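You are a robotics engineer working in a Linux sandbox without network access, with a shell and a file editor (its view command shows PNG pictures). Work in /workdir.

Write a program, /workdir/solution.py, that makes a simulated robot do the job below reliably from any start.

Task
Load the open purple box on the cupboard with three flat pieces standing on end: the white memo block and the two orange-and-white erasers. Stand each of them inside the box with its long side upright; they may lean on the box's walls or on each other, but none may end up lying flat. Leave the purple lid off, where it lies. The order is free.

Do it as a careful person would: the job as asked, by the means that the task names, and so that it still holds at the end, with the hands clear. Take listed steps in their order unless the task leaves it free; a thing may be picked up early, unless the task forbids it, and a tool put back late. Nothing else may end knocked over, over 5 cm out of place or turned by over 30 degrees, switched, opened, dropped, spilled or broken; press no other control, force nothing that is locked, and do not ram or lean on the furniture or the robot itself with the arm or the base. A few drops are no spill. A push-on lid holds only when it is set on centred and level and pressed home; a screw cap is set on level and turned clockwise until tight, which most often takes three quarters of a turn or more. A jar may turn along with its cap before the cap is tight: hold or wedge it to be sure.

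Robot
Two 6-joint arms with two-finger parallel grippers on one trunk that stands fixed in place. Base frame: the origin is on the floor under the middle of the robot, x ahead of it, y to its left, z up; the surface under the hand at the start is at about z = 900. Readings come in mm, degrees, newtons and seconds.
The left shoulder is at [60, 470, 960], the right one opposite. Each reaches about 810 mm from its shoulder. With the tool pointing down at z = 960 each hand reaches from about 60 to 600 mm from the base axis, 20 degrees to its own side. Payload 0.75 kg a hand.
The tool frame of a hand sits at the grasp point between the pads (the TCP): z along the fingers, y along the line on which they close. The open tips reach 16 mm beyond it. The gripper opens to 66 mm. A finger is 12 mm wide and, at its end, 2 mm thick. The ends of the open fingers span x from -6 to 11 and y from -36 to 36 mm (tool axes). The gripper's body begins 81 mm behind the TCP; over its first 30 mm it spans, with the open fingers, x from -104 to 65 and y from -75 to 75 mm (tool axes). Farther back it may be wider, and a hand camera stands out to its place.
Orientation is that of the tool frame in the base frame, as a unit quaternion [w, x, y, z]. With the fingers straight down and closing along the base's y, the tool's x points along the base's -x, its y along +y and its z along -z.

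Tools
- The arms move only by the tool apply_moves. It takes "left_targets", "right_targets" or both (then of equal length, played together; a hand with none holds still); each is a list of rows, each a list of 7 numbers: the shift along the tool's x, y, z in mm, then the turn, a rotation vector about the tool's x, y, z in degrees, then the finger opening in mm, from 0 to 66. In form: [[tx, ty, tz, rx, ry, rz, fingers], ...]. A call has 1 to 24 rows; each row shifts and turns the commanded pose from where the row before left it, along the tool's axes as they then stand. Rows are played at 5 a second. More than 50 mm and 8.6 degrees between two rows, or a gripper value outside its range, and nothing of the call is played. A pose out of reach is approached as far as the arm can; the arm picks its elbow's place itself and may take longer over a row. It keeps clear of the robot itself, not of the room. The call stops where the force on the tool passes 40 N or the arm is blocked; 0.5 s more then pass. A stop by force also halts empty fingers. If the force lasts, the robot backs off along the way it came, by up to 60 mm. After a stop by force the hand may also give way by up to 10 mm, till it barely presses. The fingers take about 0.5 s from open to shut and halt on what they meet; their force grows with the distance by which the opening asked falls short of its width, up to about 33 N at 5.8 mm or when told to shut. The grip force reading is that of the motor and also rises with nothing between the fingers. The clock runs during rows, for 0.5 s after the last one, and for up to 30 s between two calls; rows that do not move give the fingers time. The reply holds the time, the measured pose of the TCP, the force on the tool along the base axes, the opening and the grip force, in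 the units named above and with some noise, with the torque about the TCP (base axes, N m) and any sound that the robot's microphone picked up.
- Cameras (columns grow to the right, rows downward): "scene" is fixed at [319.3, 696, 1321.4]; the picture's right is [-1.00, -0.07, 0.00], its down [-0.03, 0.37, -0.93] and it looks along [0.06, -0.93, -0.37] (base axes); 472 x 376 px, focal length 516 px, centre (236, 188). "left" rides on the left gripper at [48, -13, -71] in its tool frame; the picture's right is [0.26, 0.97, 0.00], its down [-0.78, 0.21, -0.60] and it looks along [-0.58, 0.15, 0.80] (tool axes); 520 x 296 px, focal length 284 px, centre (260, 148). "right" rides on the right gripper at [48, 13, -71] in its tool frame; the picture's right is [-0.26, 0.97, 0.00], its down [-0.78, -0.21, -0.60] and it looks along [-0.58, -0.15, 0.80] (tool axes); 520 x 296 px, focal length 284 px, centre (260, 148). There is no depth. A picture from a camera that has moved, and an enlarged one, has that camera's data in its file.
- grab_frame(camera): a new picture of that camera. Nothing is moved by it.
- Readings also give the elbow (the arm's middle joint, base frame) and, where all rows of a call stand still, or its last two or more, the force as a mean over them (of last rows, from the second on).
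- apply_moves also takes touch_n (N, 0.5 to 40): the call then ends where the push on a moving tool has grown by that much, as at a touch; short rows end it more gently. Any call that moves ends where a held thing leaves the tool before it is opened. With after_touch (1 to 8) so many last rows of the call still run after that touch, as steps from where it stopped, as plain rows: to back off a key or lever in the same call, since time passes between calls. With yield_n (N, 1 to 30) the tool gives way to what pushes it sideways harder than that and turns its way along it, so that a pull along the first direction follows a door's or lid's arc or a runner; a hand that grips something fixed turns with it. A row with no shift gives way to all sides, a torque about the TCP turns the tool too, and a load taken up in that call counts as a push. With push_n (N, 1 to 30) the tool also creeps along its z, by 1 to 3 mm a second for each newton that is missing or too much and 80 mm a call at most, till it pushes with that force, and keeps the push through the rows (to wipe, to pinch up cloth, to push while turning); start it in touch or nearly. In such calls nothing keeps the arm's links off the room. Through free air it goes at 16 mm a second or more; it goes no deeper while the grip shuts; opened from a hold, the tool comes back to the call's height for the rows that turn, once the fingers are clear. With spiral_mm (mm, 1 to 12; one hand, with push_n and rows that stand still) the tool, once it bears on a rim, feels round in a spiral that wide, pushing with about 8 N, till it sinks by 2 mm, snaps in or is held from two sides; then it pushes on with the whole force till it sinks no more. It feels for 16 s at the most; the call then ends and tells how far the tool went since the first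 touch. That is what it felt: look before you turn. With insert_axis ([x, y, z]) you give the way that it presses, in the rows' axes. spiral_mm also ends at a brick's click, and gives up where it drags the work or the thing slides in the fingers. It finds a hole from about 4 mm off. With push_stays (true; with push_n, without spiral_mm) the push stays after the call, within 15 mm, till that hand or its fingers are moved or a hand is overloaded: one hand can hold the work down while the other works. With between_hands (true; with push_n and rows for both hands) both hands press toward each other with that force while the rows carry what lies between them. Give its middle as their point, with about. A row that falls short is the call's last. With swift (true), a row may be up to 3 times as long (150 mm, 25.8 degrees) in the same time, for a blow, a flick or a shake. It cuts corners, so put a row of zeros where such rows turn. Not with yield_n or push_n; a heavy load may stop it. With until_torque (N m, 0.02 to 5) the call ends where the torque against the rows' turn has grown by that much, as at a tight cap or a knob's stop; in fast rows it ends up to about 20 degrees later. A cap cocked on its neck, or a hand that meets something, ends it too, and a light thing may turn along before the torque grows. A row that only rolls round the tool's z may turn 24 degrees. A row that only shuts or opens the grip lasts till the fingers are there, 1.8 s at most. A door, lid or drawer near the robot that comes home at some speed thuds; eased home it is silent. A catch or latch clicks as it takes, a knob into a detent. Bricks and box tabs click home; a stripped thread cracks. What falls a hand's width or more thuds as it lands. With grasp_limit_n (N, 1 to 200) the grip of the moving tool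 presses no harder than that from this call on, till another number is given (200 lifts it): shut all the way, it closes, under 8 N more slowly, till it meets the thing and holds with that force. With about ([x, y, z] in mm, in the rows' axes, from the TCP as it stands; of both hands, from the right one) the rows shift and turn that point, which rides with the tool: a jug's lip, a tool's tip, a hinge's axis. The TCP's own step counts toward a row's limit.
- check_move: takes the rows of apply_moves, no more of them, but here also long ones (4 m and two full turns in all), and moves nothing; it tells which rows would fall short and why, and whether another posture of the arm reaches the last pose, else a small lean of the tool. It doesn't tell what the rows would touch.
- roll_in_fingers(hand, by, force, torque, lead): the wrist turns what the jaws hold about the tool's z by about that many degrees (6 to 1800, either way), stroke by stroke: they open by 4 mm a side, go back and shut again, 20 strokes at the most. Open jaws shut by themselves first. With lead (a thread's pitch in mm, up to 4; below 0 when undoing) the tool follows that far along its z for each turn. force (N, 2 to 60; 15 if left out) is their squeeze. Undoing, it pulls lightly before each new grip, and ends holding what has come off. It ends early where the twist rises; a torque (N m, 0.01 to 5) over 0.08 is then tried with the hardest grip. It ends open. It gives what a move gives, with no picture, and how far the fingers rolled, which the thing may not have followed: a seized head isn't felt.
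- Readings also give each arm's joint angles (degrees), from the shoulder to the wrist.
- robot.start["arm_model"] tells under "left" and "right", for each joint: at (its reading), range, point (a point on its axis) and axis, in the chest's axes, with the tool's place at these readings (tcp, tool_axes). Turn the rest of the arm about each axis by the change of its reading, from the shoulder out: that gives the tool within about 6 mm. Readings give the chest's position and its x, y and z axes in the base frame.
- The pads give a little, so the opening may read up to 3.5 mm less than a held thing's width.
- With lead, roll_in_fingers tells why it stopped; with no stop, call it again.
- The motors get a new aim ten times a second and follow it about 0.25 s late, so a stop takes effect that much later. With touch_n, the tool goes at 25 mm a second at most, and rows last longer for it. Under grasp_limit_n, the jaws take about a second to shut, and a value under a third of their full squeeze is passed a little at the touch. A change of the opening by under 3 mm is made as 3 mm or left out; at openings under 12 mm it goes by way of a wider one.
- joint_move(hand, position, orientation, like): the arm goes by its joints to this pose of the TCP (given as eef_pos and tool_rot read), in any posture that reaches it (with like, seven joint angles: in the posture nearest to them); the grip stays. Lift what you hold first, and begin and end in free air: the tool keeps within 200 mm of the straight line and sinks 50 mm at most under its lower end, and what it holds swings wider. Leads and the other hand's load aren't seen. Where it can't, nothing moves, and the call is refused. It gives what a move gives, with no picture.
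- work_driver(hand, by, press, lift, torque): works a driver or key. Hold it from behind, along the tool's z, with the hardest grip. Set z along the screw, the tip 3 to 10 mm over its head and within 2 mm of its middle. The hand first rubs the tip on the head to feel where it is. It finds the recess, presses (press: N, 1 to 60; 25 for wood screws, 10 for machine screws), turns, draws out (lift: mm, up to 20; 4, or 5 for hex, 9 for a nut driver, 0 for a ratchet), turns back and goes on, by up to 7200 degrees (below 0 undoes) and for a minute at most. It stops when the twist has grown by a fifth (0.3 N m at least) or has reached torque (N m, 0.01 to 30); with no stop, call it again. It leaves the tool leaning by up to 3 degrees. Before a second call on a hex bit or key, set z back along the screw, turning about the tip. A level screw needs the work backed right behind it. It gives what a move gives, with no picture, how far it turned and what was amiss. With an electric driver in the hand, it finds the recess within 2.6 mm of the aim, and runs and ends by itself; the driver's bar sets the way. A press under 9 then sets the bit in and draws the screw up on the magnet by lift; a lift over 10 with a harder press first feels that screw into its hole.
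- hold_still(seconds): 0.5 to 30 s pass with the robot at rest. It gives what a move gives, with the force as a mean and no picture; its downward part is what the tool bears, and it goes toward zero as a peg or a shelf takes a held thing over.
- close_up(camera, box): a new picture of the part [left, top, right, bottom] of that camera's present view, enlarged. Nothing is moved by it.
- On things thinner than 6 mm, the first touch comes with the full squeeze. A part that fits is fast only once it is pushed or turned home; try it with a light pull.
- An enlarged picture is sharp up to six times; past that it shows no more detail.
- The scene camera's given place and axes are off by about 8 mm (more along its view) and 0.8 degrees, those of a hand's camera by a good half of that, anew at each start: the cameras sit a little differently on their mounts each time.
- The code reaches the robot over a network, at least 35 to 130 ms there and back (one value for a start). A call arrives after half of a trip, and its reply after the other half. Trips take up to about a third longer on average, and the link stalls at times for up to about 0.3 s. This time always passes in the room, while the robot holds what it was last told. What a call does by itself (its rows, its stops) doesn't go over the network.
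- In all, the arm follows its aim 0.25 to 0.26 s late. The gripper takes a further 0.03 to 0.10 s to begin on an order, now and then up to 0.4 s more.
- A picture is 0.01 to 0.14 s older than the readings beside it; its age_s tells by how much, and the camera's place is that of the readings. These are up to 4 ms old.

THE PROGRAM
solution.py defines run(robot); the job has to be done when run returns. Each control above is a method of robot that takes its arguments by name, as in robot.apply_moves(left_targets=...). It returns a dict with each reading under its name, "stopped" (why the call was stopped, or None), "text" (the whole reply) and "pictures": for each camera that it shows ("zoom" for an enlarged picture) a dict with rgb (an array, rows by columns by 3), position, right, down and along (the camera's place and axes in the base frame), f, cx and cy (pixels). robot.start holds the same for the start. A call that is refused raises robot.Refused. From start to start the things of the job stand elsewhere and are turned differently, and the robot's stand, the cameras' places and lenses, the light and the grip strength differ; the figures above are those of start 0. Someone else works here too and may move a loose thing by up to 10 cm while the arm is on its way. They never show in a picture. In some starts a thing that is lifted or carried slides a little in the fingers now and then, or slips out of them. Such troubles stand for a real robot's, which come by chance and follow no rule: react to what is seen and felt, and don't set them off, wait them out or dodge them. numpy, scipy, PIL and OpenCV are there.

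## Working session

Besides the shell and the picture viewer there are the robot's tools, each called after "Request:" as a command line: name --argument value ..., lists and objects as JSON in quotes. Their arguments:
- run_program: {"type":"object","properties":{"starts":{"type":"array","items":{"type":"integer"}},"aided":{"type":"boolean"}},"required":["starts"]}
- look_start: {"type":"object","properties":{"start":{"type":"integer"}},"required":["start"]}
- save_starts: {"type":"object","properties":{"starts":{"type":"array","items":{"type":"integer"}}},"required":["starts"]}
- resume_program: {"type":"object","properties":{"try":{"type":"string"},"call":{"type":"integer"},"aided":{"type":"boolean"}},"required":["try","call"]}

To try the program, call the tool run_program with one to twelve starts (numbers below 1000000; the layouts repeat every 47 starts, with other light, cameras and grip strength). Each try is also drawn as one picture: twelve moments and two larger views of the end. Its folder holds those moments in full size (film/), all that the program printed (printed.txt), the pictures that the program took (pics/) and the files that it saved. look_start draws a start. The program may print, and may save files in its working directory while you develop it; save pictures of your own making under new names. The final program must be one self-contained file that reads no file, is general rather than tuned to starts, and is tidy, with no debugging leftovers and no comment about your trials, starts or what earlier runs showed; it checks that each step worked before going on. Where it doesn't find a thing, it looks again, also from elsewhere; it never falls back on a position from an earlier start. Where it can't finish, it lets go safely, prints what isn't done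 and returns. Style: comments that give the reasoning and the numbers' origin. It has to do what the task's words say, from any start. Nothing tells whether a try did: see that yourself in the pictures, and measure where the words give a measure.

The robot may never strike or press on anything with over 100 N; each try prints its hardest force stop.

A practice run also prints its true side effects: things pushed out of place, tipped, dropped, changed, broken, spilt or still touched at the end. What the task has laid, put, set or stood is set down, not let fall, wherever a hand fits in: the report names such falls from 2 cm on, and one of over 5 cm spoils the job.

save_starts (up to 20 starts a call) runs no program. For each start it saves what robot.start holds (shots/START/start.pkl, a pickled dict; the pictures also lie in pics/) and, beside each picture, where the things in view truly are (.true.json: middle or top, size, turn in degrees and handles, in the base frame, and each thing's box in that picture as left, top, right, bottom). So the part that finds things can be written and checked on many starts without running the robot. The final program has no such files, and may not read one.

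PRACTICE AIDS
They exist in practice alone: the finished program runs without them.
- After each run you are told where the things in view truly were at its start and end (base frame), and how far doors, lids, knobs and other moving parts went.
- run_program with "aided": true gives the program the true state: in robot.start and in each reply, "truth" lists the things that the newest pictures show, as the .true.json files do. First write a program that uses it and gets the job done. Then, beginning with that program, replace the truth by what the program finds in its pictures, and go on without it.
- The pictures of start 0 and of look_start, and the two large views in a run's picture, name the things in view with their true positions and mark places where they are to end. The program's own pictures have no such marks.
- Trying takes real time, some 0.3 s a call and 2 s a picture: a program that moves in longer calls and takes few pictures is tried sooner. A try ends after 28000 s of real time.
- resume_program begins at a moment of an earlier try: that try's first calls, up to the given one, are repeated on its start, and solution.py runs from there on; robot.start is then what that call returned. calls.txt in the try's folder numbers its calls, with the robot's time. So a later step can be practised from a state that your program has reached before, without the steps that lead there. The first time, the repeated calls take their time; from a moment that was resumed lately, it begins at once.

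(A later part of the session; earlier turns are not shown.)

```bash
cd /workdir && cat src/c_vision.py
```

```text
# ------------------------------------------------------------------------------------- vision

def camera_frame(shot):
    """The camera's pose as the robot reports it (x right, y down, z along the view)."""
    left, _, right = np.linalg.svd(np.array([shot["right"], shot["down"], shot["along"]]).T)
    return pose(left @ right, shot["position"])


def sample(image, pixels):
    return cv2.remap(image, pixels[..., 0].astype(np.float32), pixels[..., 1].astype(np.float32),
                     cv2.INTER_LINEAR, borderMode=cv2.BORDER_REPLICATE)


def fill_hull(mask, pixels, value=1):
    hull = cv2.convexHull(np.clip(pixels, -9000, 9000).astype(np.float32))
    cv2.fillConvexPoly(mask, np.round(hull * 8).astype(np.int32), value, shift=3)


def chroma(rgb):
    """Red and blue against green, as logarithms, which shadows hardly change; and brightness."""
    smooth = cv2.GaussianBlur(rgb, (0, 0), .8)
    logs = np.log(smooth + 4)
    return logs[..., 0] - logs[..., 1], logs[..., 2] - logs[..., 1], smooth.max(2)


class Picture:
    """A picture with a map (0 to 1) for each colour of the job, and of what is hidden."""

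    WOOD = np.array([.16, -.33])    # chroma of the cupboard under neutral light

    def __init__(self, shot, cast=None):
        self.rgb = shot["rgb"].astype(np.float32)
        self.focal = shot["f"]
        self.centre = np.array([shot["cx"], shot["cy"]]) - .5
        self.hidden = np.zeros(self.rgb.shape[:2], np.float32)
        self.joints = self.camera = None      # the arm's joints and the camera's pose, set by the arm
        red, blue, value = chroma(self.rgb)
        # The wood tells the camera's colour cast and exposure.
        wood = (red > .04) & (red < .33) & (blue < -.18) & (blue > -.55) & (value > 50)
        enough = wood.sum() > 2000
        if cast is None:
            cast = np.array([np.median(red[wood]), np.median(blue[wood])]) - self.WOOD if enough else np.zeros(2)
        self.cast = cast
        red, blue = red - cast[0], blue - cast[1]
        value = value / (np.median(value[wood]) if enough else 100)
        # White reads (-.06, -.02), orange (.65, -1.3), purple (.25, .38); shadowed white leans
        # halfway to the wood.  The fingers are under .4 of the wood's brightness.
        maps = dict(white=ramp(blue - red, -.5, -.2) * ramp(red + blue, .45, .2) * ramp(value, .15, .28),
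                    orange=ramp(red - blue, .75, 1.3) * ramp(red, .25, .45),
                    purple=ramp(red + blue, 0, .4) * ramp(blue, -.15, .1),
                    wood=ramp(red - blue, .2, .35) * ramp(red - blue, 1.1, .9) * ramp(red, .02, .08),
                    dark=ramp(value, .62, .38))
        maps["bright"] = maps["white"] * ramp(value, .55, .8)    # the memo's top, unlike grey things
        self.colour = {name: image.astype(np.float32) for name, image in maps.items()}

    def project(self, points):
        """Pixels of points given in the camera's frame."""
        return points[..., :2] / np.maximum(points[..., 2:], 1) * self.focal + self.centre

    def inside(self, pixels, margin=0):
        return ((pixels >= margin) & (pixels <= np.array(self.hidden.shape[::-1]) - 1 - margin)).all(-1)

    def shows(self, points):
        """The share of a convex solid's outline (camera's frame) that is in view and not hidden."""
        pixels = self.project(silhouette(self, points)[0])
        return (self.inside(pixels, 4) & (sample(self.hidden, pixels[None])[0] < .5)).mean()

    def lacks(self, colour, points):
        """Whether much of what is in view of a convex solid (camera's frame) is not of its colour."""
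        mask = np.zeros(self.hidden.shape, np.uint8)
        fill_hull(mask, self.project(points))
        shown = self.colour[colour][mask > self.hidden]
        return len(shown) > 1000 and shown.mean() < .7

    def hide(self, points, margin=2, window=None):
        """Marks what a convex solid (camera's frame) covers, but for a window in it."""
        mask = np.zeros(self.hidden.shape, np.uint8)
        fill_hull(mask, self.project(points))
        if window is not None:
            fill_hull(mask, self.project(window), 0)
        self.hidden = np.maximum(self.hidden, cv2.dilate(mask, np.ones((2 * margin + 1,) * 2, np.uint8)))


def along_edges(picture, starts, ends, inner):
    """Points every few pixels along edges (camera's frame), with the picture's normals that point
    away from the pixel inner."""
    first, last = picture.project(starts), picture.project(ends)
    lengths = np.linalg.norm(last - first, axis=1) + 1e-9
    normals = (last - first)[:, ::-1] * [1, -1] / lengths[:, None]
    normals *= np.sign(((first - inner) * normals).sum(1))[:, None]
    total = np.r_[0, np.cumsum(lengths)]
    marks = np.arange(1, total[-1], max(4, total[-1] / 600))
    edge = np.searchsorted(total, marks, "right") - 1
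    share = ((marks - total[edge]) / lengths[edge])[:, None]
    near, far = starts[edge], ends[edge]
    share = share / far[:, 2:] / ((1 - share) / near[:, 2:] + share / far[:, 2:])   # perspective
    return near + share * (far - near), normals[edge]


def silhouette(picture, points):
    pixels = picture.project(points)
    ring = points[cv2.convexHull(pixels.astype(np.float32), returnPoints=False).ravel()]
    return along_edges(picture, ring, np.roll(ring, -1, 0), pixels.mean(0))


def outlines(picture, kind, seen):
    """(colour, points, normals) of each outline that the thing shows at the pose seen."""
    points, normals = silhouette(picture, carry(seen, kind.hull))
    if kind.sleeve is None:
        return [(kind.colour, points, normals)]
    section, start, end = kind.sleeve
    along = carry(inverse(seen), points)[:, 0]
    bare = (along < start - .5) | (along > end + 1)
    found = [(kind.colour, points[bare], normals[bare])]
    # The sleeve's outline is the border of those of its faces that look towards the camera.
    count = len(section)
    rings = [carry(seen, np.c_[np.full(count, x), section]) for x in (start, end)]
    step = np.roll(section, -1, 0) - section
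    facing = ((inverse(seen)[1:3, 3] - section) * step[:, ::-1] * [1, -1]).sum(1) > 0
    faces, rims = np.flatnonzero(facing), np.flatnonzero(facing != np.roll(facing, 1))
    if len(faces):
        starts = np.vstack([rings[0][faces], rings[1][faces], rings[0][rims]])
        ends = np.vstack([rings[0][(faces + 1) % count], rings[1][(faces + 1) % count], rings[1][rims]])
        found.append(("orange", *along_edges(picture, starts, ends, picture.project(starts).mean(0))))
    return found


def find_edges(picture, colour, points, normals, reach):
    """Where the colour ends, within reach pixels along each normal.  Returns the places, which of
    them were found, and which could have been (in view and not hidden)."""
    pixels = picture.project(points)
    steps = np.arange(-reach - 3, reach + 4.)
    lines = pixels[:, None] + normals[:, None] * steps[:, None]
    at = np.arange(3, len(steps) - 3)

    def fall(profile):
        sums = np.cumsum(np.concatenate([0 * profile[:, :1], profile], 1), 1)
        return (sums[:, at] - sums[:, at - 3] - sums[:, at + 4] + sums[:, at + 1]) / 3

    # Plain contrast counts too where the colour goes on, as before the grey wall; and anywhere near
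    # the outline, since a shadowed face takes on the wood's hue.
    shade = sample(picture.colour[colour], lines)
    tangents = normals[:, None, ::-1] * [1, -1]
    logs = np.log(sum(sample(picture.rgb, lines + aside * tangents) for aside in (-2, 0, 2)) + 24)
    change = np.linalg.norm(fall(logs), axis=2)
    drop = fall(shade) + .45 * np.maximum(ramp(change, .03, .16) * shade[:, -3:].mean(1, keepdims=True),
                                          ramp(change, .05, .25) * (reach <= 4))
    best = np.argmax(drop * (1 - .3 * (steps[at] / (reach + .1)) ** 2), 1)
    edges = pixels + normals * steps[at][best][:, None]
    # To a fraction of a pixel: how much of a short line across the edge has the inner colour.
    across = np.arange(-3.5, 3.6, .5)[:, None]
    for _ in range(2):
        line = sample(picture.rgb, edges[:, None] + normals[:, None] * across)
        outer = line[:, -3:].mean(1)
        contrast = line[:, :3].mean(1) - outer
        strength = (contrast ** 2).sum(1) + 1e-6
        share = np.clip(((line[:, 2:-2] - outer[:, None]) * contrast[:, None]).sum(2) / strength[:, None], -.2, 1.2)
        edges = edges + normals * np.clip((share.mean(1) - .5) * 5.5, -1.5, 1.5)[:, None]

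    def in_view(places):
        covered = sample(picture.hidden, places[:, None] + normals[:, None] * across[::7]).max(1)
        return picture.inside(places, 4) & (covered < .5)

    visible = in_view(pixels)
    return edges, visible & in_view(edges) & (drop[np.arange(len(best)), best] > .35) & (strength > 80), visible


# seen: the thing's pose in the camera's frame; weight: the inverse covariance of a change of it;
# match: the share of its visible outline that lies on an edge; shown: the share that is visible.
Fit = namedtuple("Fit", "seen weight match shown")


def convincing(fit, match, shown):
    return fit is not None and fit.match > match and fit.shown > shown


def best_fit(fits):
    return max(fits, key=lambda fit: fit.match if fit else 0)


def fit_outline(picture, trace, guess, spread, reaches):
    """Moves the outlines trace(pose) onto the picture's edges, narrowing the search pass by pass.
    spread is the covariance of the guess.  Returns None if hardly any edge is found."""
    seen, prior = guess, np.linalg.inv(spread)
    for reach in reaches:
        parts = [(points, normals, *find_edges(picture, colour, points, normals, reach))
                 for colour, points, normals in trace(seen) if len(points)]
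        if not parts:
            return None
        points, normals, edges, found, visible = (np.concatenate(column) for column in zip(*parts))
        if found.sum() < 8:
            return None
        own, normals, edges = carry(inverse(seen), points[found]), normals[found], edges[found]
        for _ in range(3):
            points = carry(seen, own)
            miss = ((edges - picture.project(points)) * normals).sum(1)
            depth = points[:, 2:]
            slope = np.c_[normals, -(normals * points[:, :2]).sum(1) / depth[:, 0]] * picture.focal / depth
            slope = np.c_[slope, np.cross(points - seen[:3, 3], slope) * DEG]
            # An edge point is good to .3 px, but neighbours err alike: count twenty at the most.
            trust = min(1, 20 / len(miss)) / .3 ** 2 / (1 + (miss / max(.5, reach / 4)) ** 2)
            weight = slope.T @ (slope * trust[:, None])
            pull = slope.T @ (trust * miss) - prior @ difference(seen, guess)
            seen = nudged(seen, np.linalg.solve(weight + prior, pull))
    # On an edge means within a pixel, or within the .3 mm to which the models are true.
    on_edge = np.abs(miss) < max(1, .3 * picture.focal / np.median(depth))
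    return Fit(seen, weight, on_edge.sum() / visible.sum(), visible.mean())


def fit_thing(picture, kind, guess, spread, slack):
    """Fits a thing whose guessed outline may be up to slack mm off."""
    first = np.clip(slack * picture.focal / guess[2, 3], 3, 40)
    reaches = np.round(np.geomspace(first, 2, 7)).astype(int)
    return fit_outline(picture, lambda seen: outlines(picture, kind, seen), guess, spread, [reaches[0], *reaches])


def fit_mount(picture, mount, opening):
    """The camera's pose in the tool frame, from where the fingertips are in its picture."""
    def trace(tool):
        for side in (-1, 1):
            points, normals = silhouette(picture, carry(tool, finger(side, opening)))
            tip = carry(inverse(tool), points)[:, 2] > -18      # farther back the wedge is not true
            yield "dark", points[tip], normals[tip]

    # The description gives about 4 mm and half a degree for the mount's error.  So near the lens that
    # is many pixels, and the fingers' own shading can catch a fit, so it is begun from all round.
    spread, reaches = np.diag([4, 4, 4, .5, .5, .5]) ** 2, (25, 20, 12, 8, 5, 3, 3, 2)
    fit = best_fit(fit_outline(picture, trace, shifted(inverse(mount), shift), spread, reaches)
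                   for shift in itertools.product((0, -8, 8), repeat=3))
    return inverse(fit.seen) if convincing(fit, .9, .7) else None


class Overhead:
    """A picture redrawn on a level plane as seen from above, where a thing has one size everywhere."""

    def __init__(self, picture, height, low, high, cell):
        self.picture, self.height, self.low, self.cell = picture, height, np.array(low, float), cell
        xs, ys = np.meshgrid(*(np.arange(a, b, cell) for a, b in zip(low, high)))
        points = carry(inverse(picture.camera), np.dstack([xs, ys, np.full(xs.shape, height)]))
        self.pixels = picture.project(points)
        self.known = (picture.inside(self.pixels) & (points[..., 2] > 20)
                      & (sample(picture.hidden, self.pixels) < .5))

    def colour(self, name, unknown):
        return np.where(self.known, sample(self.picture.colour[name], self.pixels), unknown).astype(np.float32)

    def cells(self, points):
        """Where points appear on the plane, looking from the camera."""
        eye = self.picture.camera[:3, 3]
        rays = points - eye
        return (eye[:2] + rays[:, :2] * (self.height - eye[2]) / np.minimum(rays[:, 2:], -1) - self.low) / self.cell

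    def scores(self, kind, end, place):
        """How well the thing, looking as it would at place, fits each cell: (score, yaw) maps.
        The score is the share of its colours inside its outline less that just outside."""
        middle = self.cells(resting(kind, end, *place, 0)[None, :3, 3])[0]
        solids = [(self.colour("bright" if kind is MEMO and not end else kind.colour, .4), kind.hull)]
        if kind.sleeve:
            section, first, last = kind.sleeve
            solids.append((self.colour("orange", .4), layers((section, first), (section, last))[:, [2, 0, 1]]))
        yaws, maps = np.arange(0, 90 if kind is BOX else kind.symmetry, 10), []
        for yaw in yaws:
            drawn = [self.cells(carry(resting(kind, end, *place, yaw), points)) - middle for _, points in solids]
            half = min(int(np.abs(drawn[0]).max()) + 4, 60)
            stencil = np.zeros((2 * half + 1,) * 2, np.uint8)
            for label, cells in enumerate(drawn, 1):
                fill_hull(stencil, cells + half, label)
            border = (cv2.dilate(stencil, np.ones((5, 5), np.uint8)) > 0) & (stencil == 0)
            border = border / max(border.sum(), 1)
            maps.append(sum(cv2.filter2D(colour, -1, (stencil == label) / np.count_nonzero(stencil) - border,
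                                         borderType=cv2.BORDER_REPLICATE)
                            for label, (colour, _) in enumerate(solids, 1)))
        return np.max(maps, 0), yaws[np.argmax(maps, 0)]


def search(picture, kind, low, high, end=0):
    """Poses between the corners low and high where the thing may rest on the cupboard, best first."""
    height, length = resting(kind, end, 0, 0, 0)[2, 3], kind.size[0]
    cell = length / 25
    plan = Overhead(picture, height, np.subtract(low, length), np.add(high, length), cell)
    if not plan.known.any():
        return []
    score, _ = plan.scores(kind, end, plan.low + np.argwhere(plan.known).mean(0)[::-1] * cell)
    found = []
    for _ in range(4):
        _, best, _, spot = cv2.minMaxLoc(score)
        if best < .25:
            break
        cv2.circle(score, spot, 12, -1, -1)
        # How much of its sides a thing shows depends on where it is, so score it again there.
        place = plan.low + np.array(spot) * cell
        near = Overhead(picture, height, place - 1.8 * length, place + 1.8 * length, cell)
        local, yaws = near.scores(kind, end, place)
        around = np.zeros(local.shape, np.uint8)
        cv2.circle(around, (len(local) // 2,) * 2, 10, 1, -1)
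        _, best, _, spot = cv2.minMaxLoc(local, around)
        place = near.low + np.array(spot) * cell
        if best > .35 and all(np.linalg.norm(place - other[:2, 3]) > kind.size[1] for _, other in found):
            found.append((best, resting(kind, end, *place, yaws[spot[::-1]])))
    return [place for _, place in sorted(found, key=lambda entry: -entry[0])]


# An upright plane, by the level direction in which it lies from the origin, and its distance.
Wall = namedtuple("Wall", "direction distance")
NO_WALL = Wall(np.array([1, 0, 0]), np.inf)


class Chart:
    """Where the cupboard's top is bare wood, by the vote of several pictures."""

    CELL = 3

    def __init__(self, pictures):
        plans = [Overhead(picture, TABLE, AREA[0], AREA[1] + (100, 0), self.CELL) for picture in pictures]
        wood, views = sum(plan.colour("wood", 0) for plan in plans), sum(plan.known for plan in plans)
        self.bare = cv2.medianBlur((wood > .6 * np.maximum(views, 1)).astype(np.uint8), 5)
        # The whole top is the hull of the largest bare patch.
        _, labels = cv2.connectedComponents(self.bare)
        self.top = np.zeros_like(self.bare)
        if labels.any():
            fill_hull(self.top, np.argwhere(labels == np.bincount(labels[labels > 0]).argmax())[:, ::-1])
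        self.wall = self.far_edge(views > 0)

    def far_edge(self, seen):
        """The cupboard stands against a wall, with the longest edge of its top that faces away from
        the robot.  At least 25 cells of it must be in view."""
        rim = cv2.dilate(self.top, np.ones((3, 3), np.uint8)) > self.top
        cells = np.argwhere(rim & (cv2.erode(seen.astype(np.uint8), np.ones((7, 7), np.uint8)) > 0))
        points, longest, wall = cells[:, ::-1] * self.CELL + AREA[0], 25, NO_WALL
        for angle in np.arange(-60, 60.1, .5) if len(points) else []:
            depths = points @ rot_z(angle)[:2, 0]
            edge = depths[depths > depths.max() - 2 * self.CELL]
            if len(edge) > longest:
                longest, wall = len(edge), Wall(rot_z(angle)[:, 0], edge.mean())
        return wall

    def depth_in(self, mask, points):
        """How far points lie inside one of the two maps."""
        cells = (points[None, :, :2] - AREA[0]) / self.CELL
        return sample(cv2.distanceTransform(mask, cv2.DIST_L2, 3), cells)[0] * self.CELL

    def is_on_top(self, place):
        return self.depth_in(self.top, place[None, :3, 3])[0] > 10

    def brink(self, points):
        """A cost for having a piece high over these points, from where a slip could send it over an edge."""
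        return np.maximum(0, 110 - self.depth_in(self.top, points)) / 8

    def clear_under(self, piece):
        """The wood that a piece and its shadow hide is bare once it is gone."""
        corners = carry(piece.pose, cuboid(piece.kind.size + 24))
        fill_hull(self.bare, (corners[:, :2] - AREA[0]) / self.CELL)

    def refuges(self, place):
        """Shifts from place, the best first, to where a piece could fall without harm: it may
        tumble a hand's width, and should neither go over an edge nor land on anything."""
        shifts = np.array(list(itertools.product(range(-160, 161, 20), range(-160, 161, 20), [0])))
        inside, room = self.depth_in(self.top, place + shifts), self.depth_in(self.bare, place + shifts)
        worth = np.minimum(inside, 150) + np.minimum(room, 70) / 2 - np.linalg.norm(shifts, axis=1) / 4
        order = np.argsort(-worth)
        return shifts[order[:np.flatnonzero(~shifts[order].any(1))[0]]]      # those better than staying

    def is_bare(self, points):
        """Whether all under the hull of these points is."""
        cells = (points[:, :2] - AREA[0]) / self.CELL
        mask = np.zeros_like(self.bare)
        fill_hull(mask, cells)
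        return (cells > 0).all() and (cells < self.bare.shape[::-1]).all() and self.bare[mask > 0].all()

    def has_room(self, kind, place):
        """Whether a piece can be laid there, with 18 mm all round for the fingers."""
        return self.is_bare(carry(place, cuboid(kind.size + 36)))
```

```bash
cd /workdir && cat src/d_arm.py src/e_world.py
```

```text
# ---------------------------------------------------------------------------------------- arm

# Links and joint ranges from robot.start["arm_model"].  The joints are waist, shoulder, elbow,
# forearm roll, wrist pitch and wrist roll, with the signs made alike for both arms.
UPPER_ARM, FOREARM, HAND = np.array([59.55, 0, 300]), 300.0, 200.0
LOWEST = np.array([-175, -104, 2, -175, 5, -175])      # the wrist is kept bent one way, so it never flips
HIGHEST = np.array([175, 70, 178, 175, 126, 175])
STRAIGHT = np.arctan2(UPPER_ARM[0], UPPER_ARM[2]) / DEG       # the elbow's angle at full stretch
STRETCHED = 55                                                # under this, friction can read as over 30 N
WIDE = 66.0                                                   # the fingers' full opening


def friction_lag(reach):
    """Measured less commanded angle of each joint after it has risen, and after it has fallen, as
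    measured on these arms; the shoulder's grows with the wrist's level distance from it."""
    return (np.array([-.16, .002 * reach - .7, -.05, -.25, -.2, -.4]),
            np.array([.16, .0045 * reach + .25, .85, .25, .4, .15]))


def between(start, end, step, angle):
    """Poses along the straight way from start (left out) to end."""
    change = difference(end, start)
    count = int(max(np.linalg.norm(change[:3]) / step, np.linalg.norm(change[3:]) / angle)) + 1
    return [nudged(start, change * (i + 1) / count) for i in range(count)]


class Arm:
    """One arm with its camera.  Poses going in and out are true ones, as far as calibrated."""

    def __init__(self, robot, name):
        self.robot, self.name = robot, name
        self.side = 1 if name == "left" else -1
        self.signs = np.array([-self.side, 1, 1, -self.side, 1, -self.side])
        self.shoulder = np.add(robot.start["chest position"], robot.start["arm_model"][name]["point"][1])
        # What calibration finds: joint offsets, the shoulder's shift, the tool's shift and turn.
        self.errors = np.zeros(15)
        self.lag_errors = np.zeros((2, 6))
        self.read(robot.start)
        self.assume(self.joints)
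        self.opening = WIDE
        self.reported_mount = inverse(self.chain(self.joints)[0]) @ camera_frame(robot.start["pictures"][name])
        self.mount = self.reported_mount
        self.calibrated, self.wall = False, NO_WALL
        self.failed = []          # poses at which the handling went wrong

    # kinematics

    def chain(self, joints):
        """The tool's pose, and how it changes with each joint (6 x 6), for an ideal arm."""
        waist = rot_z(joints[0])
        upper = waist @ rot_y(joints[1])
        fore = upper @ rot_y(joints[2])
        rolled = fore @ rot_z(joints[3])
        hand = rolled @ rot_y(joints[4]) @ rot_z(joints[5])
        elbow = self.shoulder + upper @ UPPER_ARM
        wrist = elbow + fore[:, 2] * FOREARM
        tip = wrist + hand[:, 2] * HAND
        axes = np.array([waist[:, 2], waist[:, 1], waist[:, 1], fore[:, 2], rolled[:, 1], hand[:, 2]])
        pivots = np.array([self.shoulder, self.shoulder, elbow, wrist, wrist, wrist])
        return pose(hand, tip), np.c_[np.cross(axes, tip - pivots) * DEG, axes].T

    def tool(self, joints=None):
        """The true pose of the tool at these readings, or now."""
        ideal = self.chain((self.joints if joints is None else joints) + self.errors[:6])[0]
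        return shifted(ideal, self.errors[6:9]) @ nudged(np.eye(4), self.errors[9:])

    def off_wall(self, tool):
        """How far hand and wrist are short of the wall; the wrist's housing is some 40 mm in radius."""
        towards = self.wall.direction @ tool[:3]
        return self.wall.distance - towards[3] - max((BODY @ towards[:3]).max(), 40 - HAND * towards[2])

    def solve(self, target, bend=8):
        """The readings at which the tool is at target, with the elbow bent by at least so many degrees,
        half as many mm left to the wall and the other joints off their stops; None if there are none."""
        ideal = shifted(target @ inverse(nudged(np.eye(4), self.errors[9:])), -self.errors[6:9])
        wrist = ideal[:3, 3] - HAND * ideal[:3, 2] - self.shoulder
        upper = np.linalg.norm(UPPER_ARM)
        cosine = (wrist @ wrist - upper ** 2 - FOREARM ** 2) / (2 * upper * FOREARM)
        if not -1 < cosine < np.cos(bend * DEG) or self.off_wall(target) < bend / 2:
            return None
        elbow = np.arccos(cosine)
        shoulder = (np.arctan2(np.hypot(*wrist[:2]), wrist[2])
                    - np.arctan2(FOREARM * np.sin(elbow), upper + FOREARM * cosine))
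        hand = (rot_z(bearing(wrist)) @ rot_y((shoulder + elbow) / DEG)).T @ ideal[:3, :3]
        joints = np.array([bearing(wrist), shoulder / DEG - STRAIGHT, elbow / DEG + STRAIGHT, bearing(hand[:, 2]),
                           np.arccos(np.clip(hand[2, 2], -1, 1)) / DEG, bearing(hand[2] * [-1, 1, 1])])
        joints = wrapped(joints - self.errors[:6])
        return joints if (joints > LOWEST + 2).all() and (joints < HIGHEST - 2).all() else None

    def inward(self, tool):
        """The level direction from the wrist to the shoulder."""
        return -rot_z(bearing(tool[:3, 3] - HAND * tool[:3, 2] - self.shoulder))[:, 0]

    def within_reach(self, target, bend=20):
        """Target, drawn towards the shoulder as far as it takes to reach it; or None."""
        poses = (shifted(target, self.inward(target) * distance) for distance in range(0, 200, 3))
        return next((near for near in poses if self.solve(near, bend) is not None), None)

    def doubt(self, tool):
        """A cost for going where something has gone wrong before."""
        return 3 * sum(np.linalg.norm(difference(tool, other)) < 20 for other in self.failed)

    def refined(self, joints, reported):
        """Joint readings come to .1 degree, a millimetre at the tool; its pose tells more."""
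        ideal, slope = self.chain(joints)
        weights = np.array([10, 10, 10, 8, 8, 8])
        slope, miss = slope * weights[:, None], difference(reported, ideal) * weights
        return joints + np.linalg.solve(slope.T @ slope + 100 * np.eye(6), slope.T @ miss)

    # moving

    def read(self, reply):
        w, x, y, z = reply[self.name + "_tool_rot"]
        reported = pose(Rotation.from_quat([x, y, z, w]).as_matrix(), reply[self.name + "_eef_pos"])
        self.joints = self.refined(np.delete(reply[self.name + "_joint angles"], 2) * self.signs, reported)
        self.width = reply[self.name + "_opening"]

    def assume(self, command):
        """Notes the joint angles that the robot is taken to be commanding; rows count from there."""
        self.command, self.aim = command, self.chain(command)[0]

    def take(self, reply):
        """Reads the reply to a move.  After a stop the robot commands a pose that it has measured."""
        self.read(reply)
        if reply["stopped"]:
            self.assume(self.joints)
            raise (Overload if "force" in reply["stopped"] else Trouble)(f"the {self.name} arm {reply['stopped']}")

    def expected_lag(self, joints):
        reach = (rot_y(joints[1]) @ (UPPER_ARM + rot_y(joints[2])[:, 2] * FOREARM))[0]
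        return np.array(friction_lag(reach)) + self.lag_errors

    def send(self, commands, **options):
        """Plays commanded joint angles as rows, split to stay under the limits of a row."""
        poses, rows = [self.chain(self.command)[0]], []
        for command in commands:
            poses += between(poses[-1], self.chain(command)[0], 45, 8)
        for target in poses[1:]:
            # Rows count to a tenth only, so what is rounded off is carried over to the next.
            step = inverse(self.aim) @ target
            row = np.r_[step[:3, 3], turn_vector(step[:3, :3])].round(1)
            self.aim = self.aim @ pose(turn(row[3:]), row[:3])
            rows.append([*row.tolist(), self.opening])
        self.command = commands[-1]
        for first in range(0, len(rows), 24):
            self.take(self.robot.apply_moves(**{self.name + "_targets": rows[first:first + 24]}, **options))

    def lead(self, path, free=False):
        """Takes the joints through path, each command leading by the joint's friction lag, and returns
        the last of these.  If the hand ends free of any touch, what it is left short of improves them."""
        lag, last, commands = self.joints - self.command, self.joints, []
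        runs = np.zeros(6)        # how far each joint has gone since it last turned back
        for joints in path:
            change = np.where(np.abs(joints - last) > .02, joints - last, 0)
            ahead = np.select([change > 0, change < 0], self.expected_lag(joints), lag)
            if not commands:
                commands.append(last - lag - .8 * (ahead - lag))     # take up the slack first
            commands.append(joints - ahead)
            runs = np.where(change * runs < 0, change, runs + change)
            lag, last = ahead, joints
        self.send(commands)
        if free:
            # A Kalman step.  The robot's own aim scatters from move to move by .35 mm and .12
            # degrees, which is a degree at a stretched elbow; a lag is known to .35 degrees.
            driven = np.flatnonzero(np.abs(runs) > .25)
            scatter = (np.linalg.inv(self.chain(self.joints)[1]) * np.repeat([.35, .12], 3))[driven]
            gain = np.linalg.inv(np.eye(len(driven)) + scatter @ scatter.T / .35 ** 2)
            self.lag_errors[(runs[driven] < 0).astype(int), driven] += gain @ (self.joints - last)[driven]
            self.lag_errors = np.clip(self.lag_errors, -1, 1)
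        return lag

    def lift(self, joints):
        """To a degree above both these joints and the present ones, at shoulder and elbow."""
        change = np.minimum(self.joints - joints, 0)[1:3] - 1
        return self.lead([joints + np.r_[0, change, 0, -change.sum(), 0]])

    def inch(self, path):
        """Goes on along path after a stop.  While the arm is stretched, shoulder and elbow first
        both rise and then both sink at each step, so that their friction reads as some 10 N only."""
        path = path[np.argmin(np.abs(path - self.joints).sum(1)):]
        # The arm has sagged since the robot took its new command; a lift shows where that lies.
        lag = self.lift(self.joints)
        self.assume(self.joints - lag)
        for joints in path:
            if min(joints[2], self.joints[2]) < STRETCHED:
                self.lift(joints)
            self.lead([joints])
            if np.linalg.norm((self.tool() - self.tool(joints))[:3, 3]) > 25:
                raise Trouble(f"the {self.name} hand has met something")

    def follow(self, path, free=True):
        """Like lead.  But when a stretched elbow turns against the shoulder, their friction alone
        can read as the 40 N that stop a move, so such a stop is not taken for a collision at once."""
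        for stops in itertools.count():
            try:
                return self.inch(path) if stops else self.lead(path, free)
            except Overload:
                if self.joints[2] > STRETCHED or stops == 3:
                    raise

    def move(self, target, step=15, free=True):
        """In a straight line, by step mm a row."""
        if target is None or self.solve(target, 3) is None:
            raise Trouble(f"a pose is out of the {self.name} arm's reach")
        path = [self.solve(way, 3) for way in between(self.tool(), target, step, step / 3)]
        path = [joints for joints in path if joints is not None]
        if np.abs(np.diff([self.joints] + path, axis=0)).max() > 45:
            raise Trouble(f"the {self.name} arm would have to flip a joint on a straight way")
        self.follow(path, free)

    def settle(self, target, level, height):
        """Corrects until the readings put the tool within so many mm of target, level and in
        height; returns whether that came to less than three times as much."""
        for tries in itertools.count():
            left = np.linalg.norm((self.tool() - target)[:3, 3] / (level, level, height))
            if left < 1 + tries / 4 or tries == 5:
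                return left < 3
            # The joints slide true only when all of them move, so each try takes a short run-up.
            self.move(shifted(target, 3 * self.inward(target) + (0, 0, 5)), 4)
            self.move(target, 4)

    def swing(self, joints):
        """By the joints, for long ways in free air."""
        count = int(np.abs(joints - self.joints).max() / 5) + 2
        self.follow(np.linspace(self.joints, joints, count)[1:])

    def jump(self, joints):
        """The robot's own joint move, which also brings its command and ours back into step."""
        rising, falling = self.expected_lag(joints)
        command = joints - np.where(joints > self.joints, rising, falling)
        target = self.chain(command)[0]
        try:
            reply = self.robot.joint_move(
                hand=self.name, position=target[:3, 3].tolist(),
                orientation=np.roll(Rotation.from_matrix(target[:3, :3]).as_quat(), 1).tolist(),
                like=np.insert(command * self.signs, 2, 0).tolist())
            self.assume(command)
            self.take(reply)
            self.send([command])       # a still row lets the arm come to rest
        except (self.robot.Refused, Overload) as refusal:
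            if isinstance(refusal, Overload) and self.joints[2] > STRETCHED:
                raise
            self.swing(joints)

    def rest(self):
        """Reads the arm afresh, once all has come to rest."""
        self.read(self.robot.hold_still(seconds=1))

    def grip(self, opening, **options):
        self.opening = float(opening)
        self.send([self.command] * 3, **options)

    # seeing

    def picture(self, whole=None, around=None):
        """A new picture; given the whole view and pixels in it, an enlarged one of these."""
        if whole is None:
            shot = self.robot.grab_frame(camera=self.name)["pictures"][self.name]
        else:
            size = np.array(whole.hidden.shape[::-1])
            low, high = np.clip(around.min(0) - 6, 0, size), np.clip(around.max(0) + 6, 0, size)
            half = size / 2 * np.clip(((high - low) / size).max(), 1 / 6, 1)     # sharp up to six times
            middle = np.clip((low + high) / 2, half, size - half)
            box = np.r_[middle - half, middle + half].round(1).tolist()
            shot = self.robot.close_up(camera=self.name, box=box)["pictures"]["zoom"]
        picture = Picture(shot, None if whole is None else whole.cast)
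        picture.joints = self.refined(self.joints, camera_frame(shot) @ inverse(self.reported_mount))
        picture.camera = self.tool(picture.joints) @ self.mount
        return picture

    def hide_fingers(self, picture):
        for side in (-1, 1):
            picture.hide(carry(inverse(self.mount), finger(side, self.width)))


# -------------------------------------------------------------------------------- calibration

class Thing:
    """The box or a piece, with its pose as last seen."""

    def __init__(self, kind, place):
        self.kind, self.pose = kind, place
        self.spot = None          # its entry in the Survey, while it has not been moved
        self.standing = False     # stands in the box

    def moved(self, shift):
        """The thing as it would be after this shift."""
        other = copy.copy(self)
        other.pose = shifted(self.pose, shift)
        return other


# whiten: turns a miss of seen into standard deviations; spot: index of the (x, y, yaw) seen.
Sighting = namedtuple("Sighting", "arm joints kind seen whiten spot")


class Survey:
    """Least squares over all sightings for the arms' errors and the places of the things.
    That things lie level on the cupboard is what pins the arms' errors down."""

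    # How large the errors are: joint offsets, the shoulder's shift, the tool's shift and turn.
    ERRORS = np.array([1.5, 1, 1, 3, 2.5, 3, 3, 3, 3, 1, 1, 1, .3, .3, .3])
    # What the model leaves unexplained in a sighting: mm along, and degrees about, the camera's axes.
    FLOOR = np.array([.5, .5, .8, .4, .4, .3])

    def __init__(self, arms):
        self.arms, self.sightings, self.spots, self.cost = arms, [], [], 0

    def adjust(self, passes):
        """Gauss-Newton with Cauchy weights, so that one bad fit can't spoil the rest."""
        count = len(self.ERRORS)
        prior = np.r_[np.tile(self.ERRORS, 2), np.full(3 * len(self.spots), 1e3)] ** -2
        for _ in range(passes):
            errors = np.concatenate([arm.errors for arm in self.arms] + [np.zeros(3 * len(self.spots))])
            normal, pull, self.cost = np.diag(prior), -prior * errors, prior @ errors ** 2
            for arm, joints, kind, seen, whiten, spot in self.sightings:
                tool, place = arm.tool(joints), lying(kind, *self.spots[spot])
                camera = tool @ arm.mount
                miss = whiten @ difference(seen, inverse(camera) @ place)
                moves = np.c_[arm.chain(joints + arm.errors[:6])[1], np.eye(6)[:, :3], both_blocks(tool[:3, :3])]
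                moves[:3] += np.cross(moves[3:].T, place[:3, 3] - tool[:3, 3]).T * DEG
                slope = whiten @ both_blocks(camera[:3, :3].T) @ np.c_[-moves, np.eye(6)[:, [0, 1, 5]]]
                index = np.r_[count * self.arms.index(arm) + np.arange(count), 2 * count + 3 * spot + np.arange(3)]
                trust = 1 / (1 + miss @ miss / 30)
                normal[np.ix_(index, index)] += trust * slope.T @ slope
                pull[index] += trust * slope.T @ miss
                self.cost += 30 * np.log1p(miss @ miss / 30)
            change = np.linalg.solve(normal, pull)
            for arm, part in zip(self.arms, change[:2 * count].reshape(2, -1)):
                arm.errors = arm.errors + part
            self.spots = list(self.spots + change[2 * count:].reshape(-1, 3))

    def add(self, arm, picture, thing, fit):
        """Takes in a sighting and sets the thing's pose from it."""
        place, weight, turned = picture.camera @ fit.seen, fit.weight, np.eye(4)
        if thing.spot is not None:
            # The fit may have turned a symmetric thing round; the box is square to within its walls.
            off = self.spots[thing.spot][2] - bearing(place[:, 0])
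            turned = pose(rot_z(off - wrapped(off, 90 if thing.kind is BOX else thing.kind.symmetry)))
        seen = fit.seen @ turned
        spread = np.linalg.inv(weight + 1e-4 * np.eye(6)) + np.diag(self.FLOOR ** 2)
        whiten = np.linalg.cholesky(np.linalg.inv(spread)).T
        before = [arm.errors for arm in self.arms], self.spots, self.cost
        for spot in (thing.spot, None):
            if spot is None:
                thing.spot = len(self.spots)
                self.spots = self.spots + [np.r_[place[:2, 3], bearing((place @ turned)[:, 0])]]
            self.sightings.append(Sighting(arm, picture.joints, thing.kind, seen, whiten, thing.spot))
            self.adjust(3 if arm.calibrated else 8)
            if spot is None or self.cost < before[2] + 25:
                break
            # It does not square with the earlier ones, so the thing has been moved: a new spot.
            self.sightings.pop()
            for each, errors in zip(self.arms, before[0]):
                each.errors = errors
            self.spots = before[1]
        # Near this posture the picture is the better guide; the survey fills in what it leaves open.
        picture.camera = arm.tool(picture.joints) @ arm.mount
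        expected = inverse(picture.camera) @ lying(thing.kind, *self.spots[thing.spot])
        leeway = np.diag((1.5 * self.FLOOR) ** -2)
        seen = nudged(expected, np.linalg.solve(weight + leeway, weight @ difference(seen, expected)))
        thing.pose = picture.camera @ seen @ (inverse(turned) if thing.kind is BOX else np.eye(4))
```

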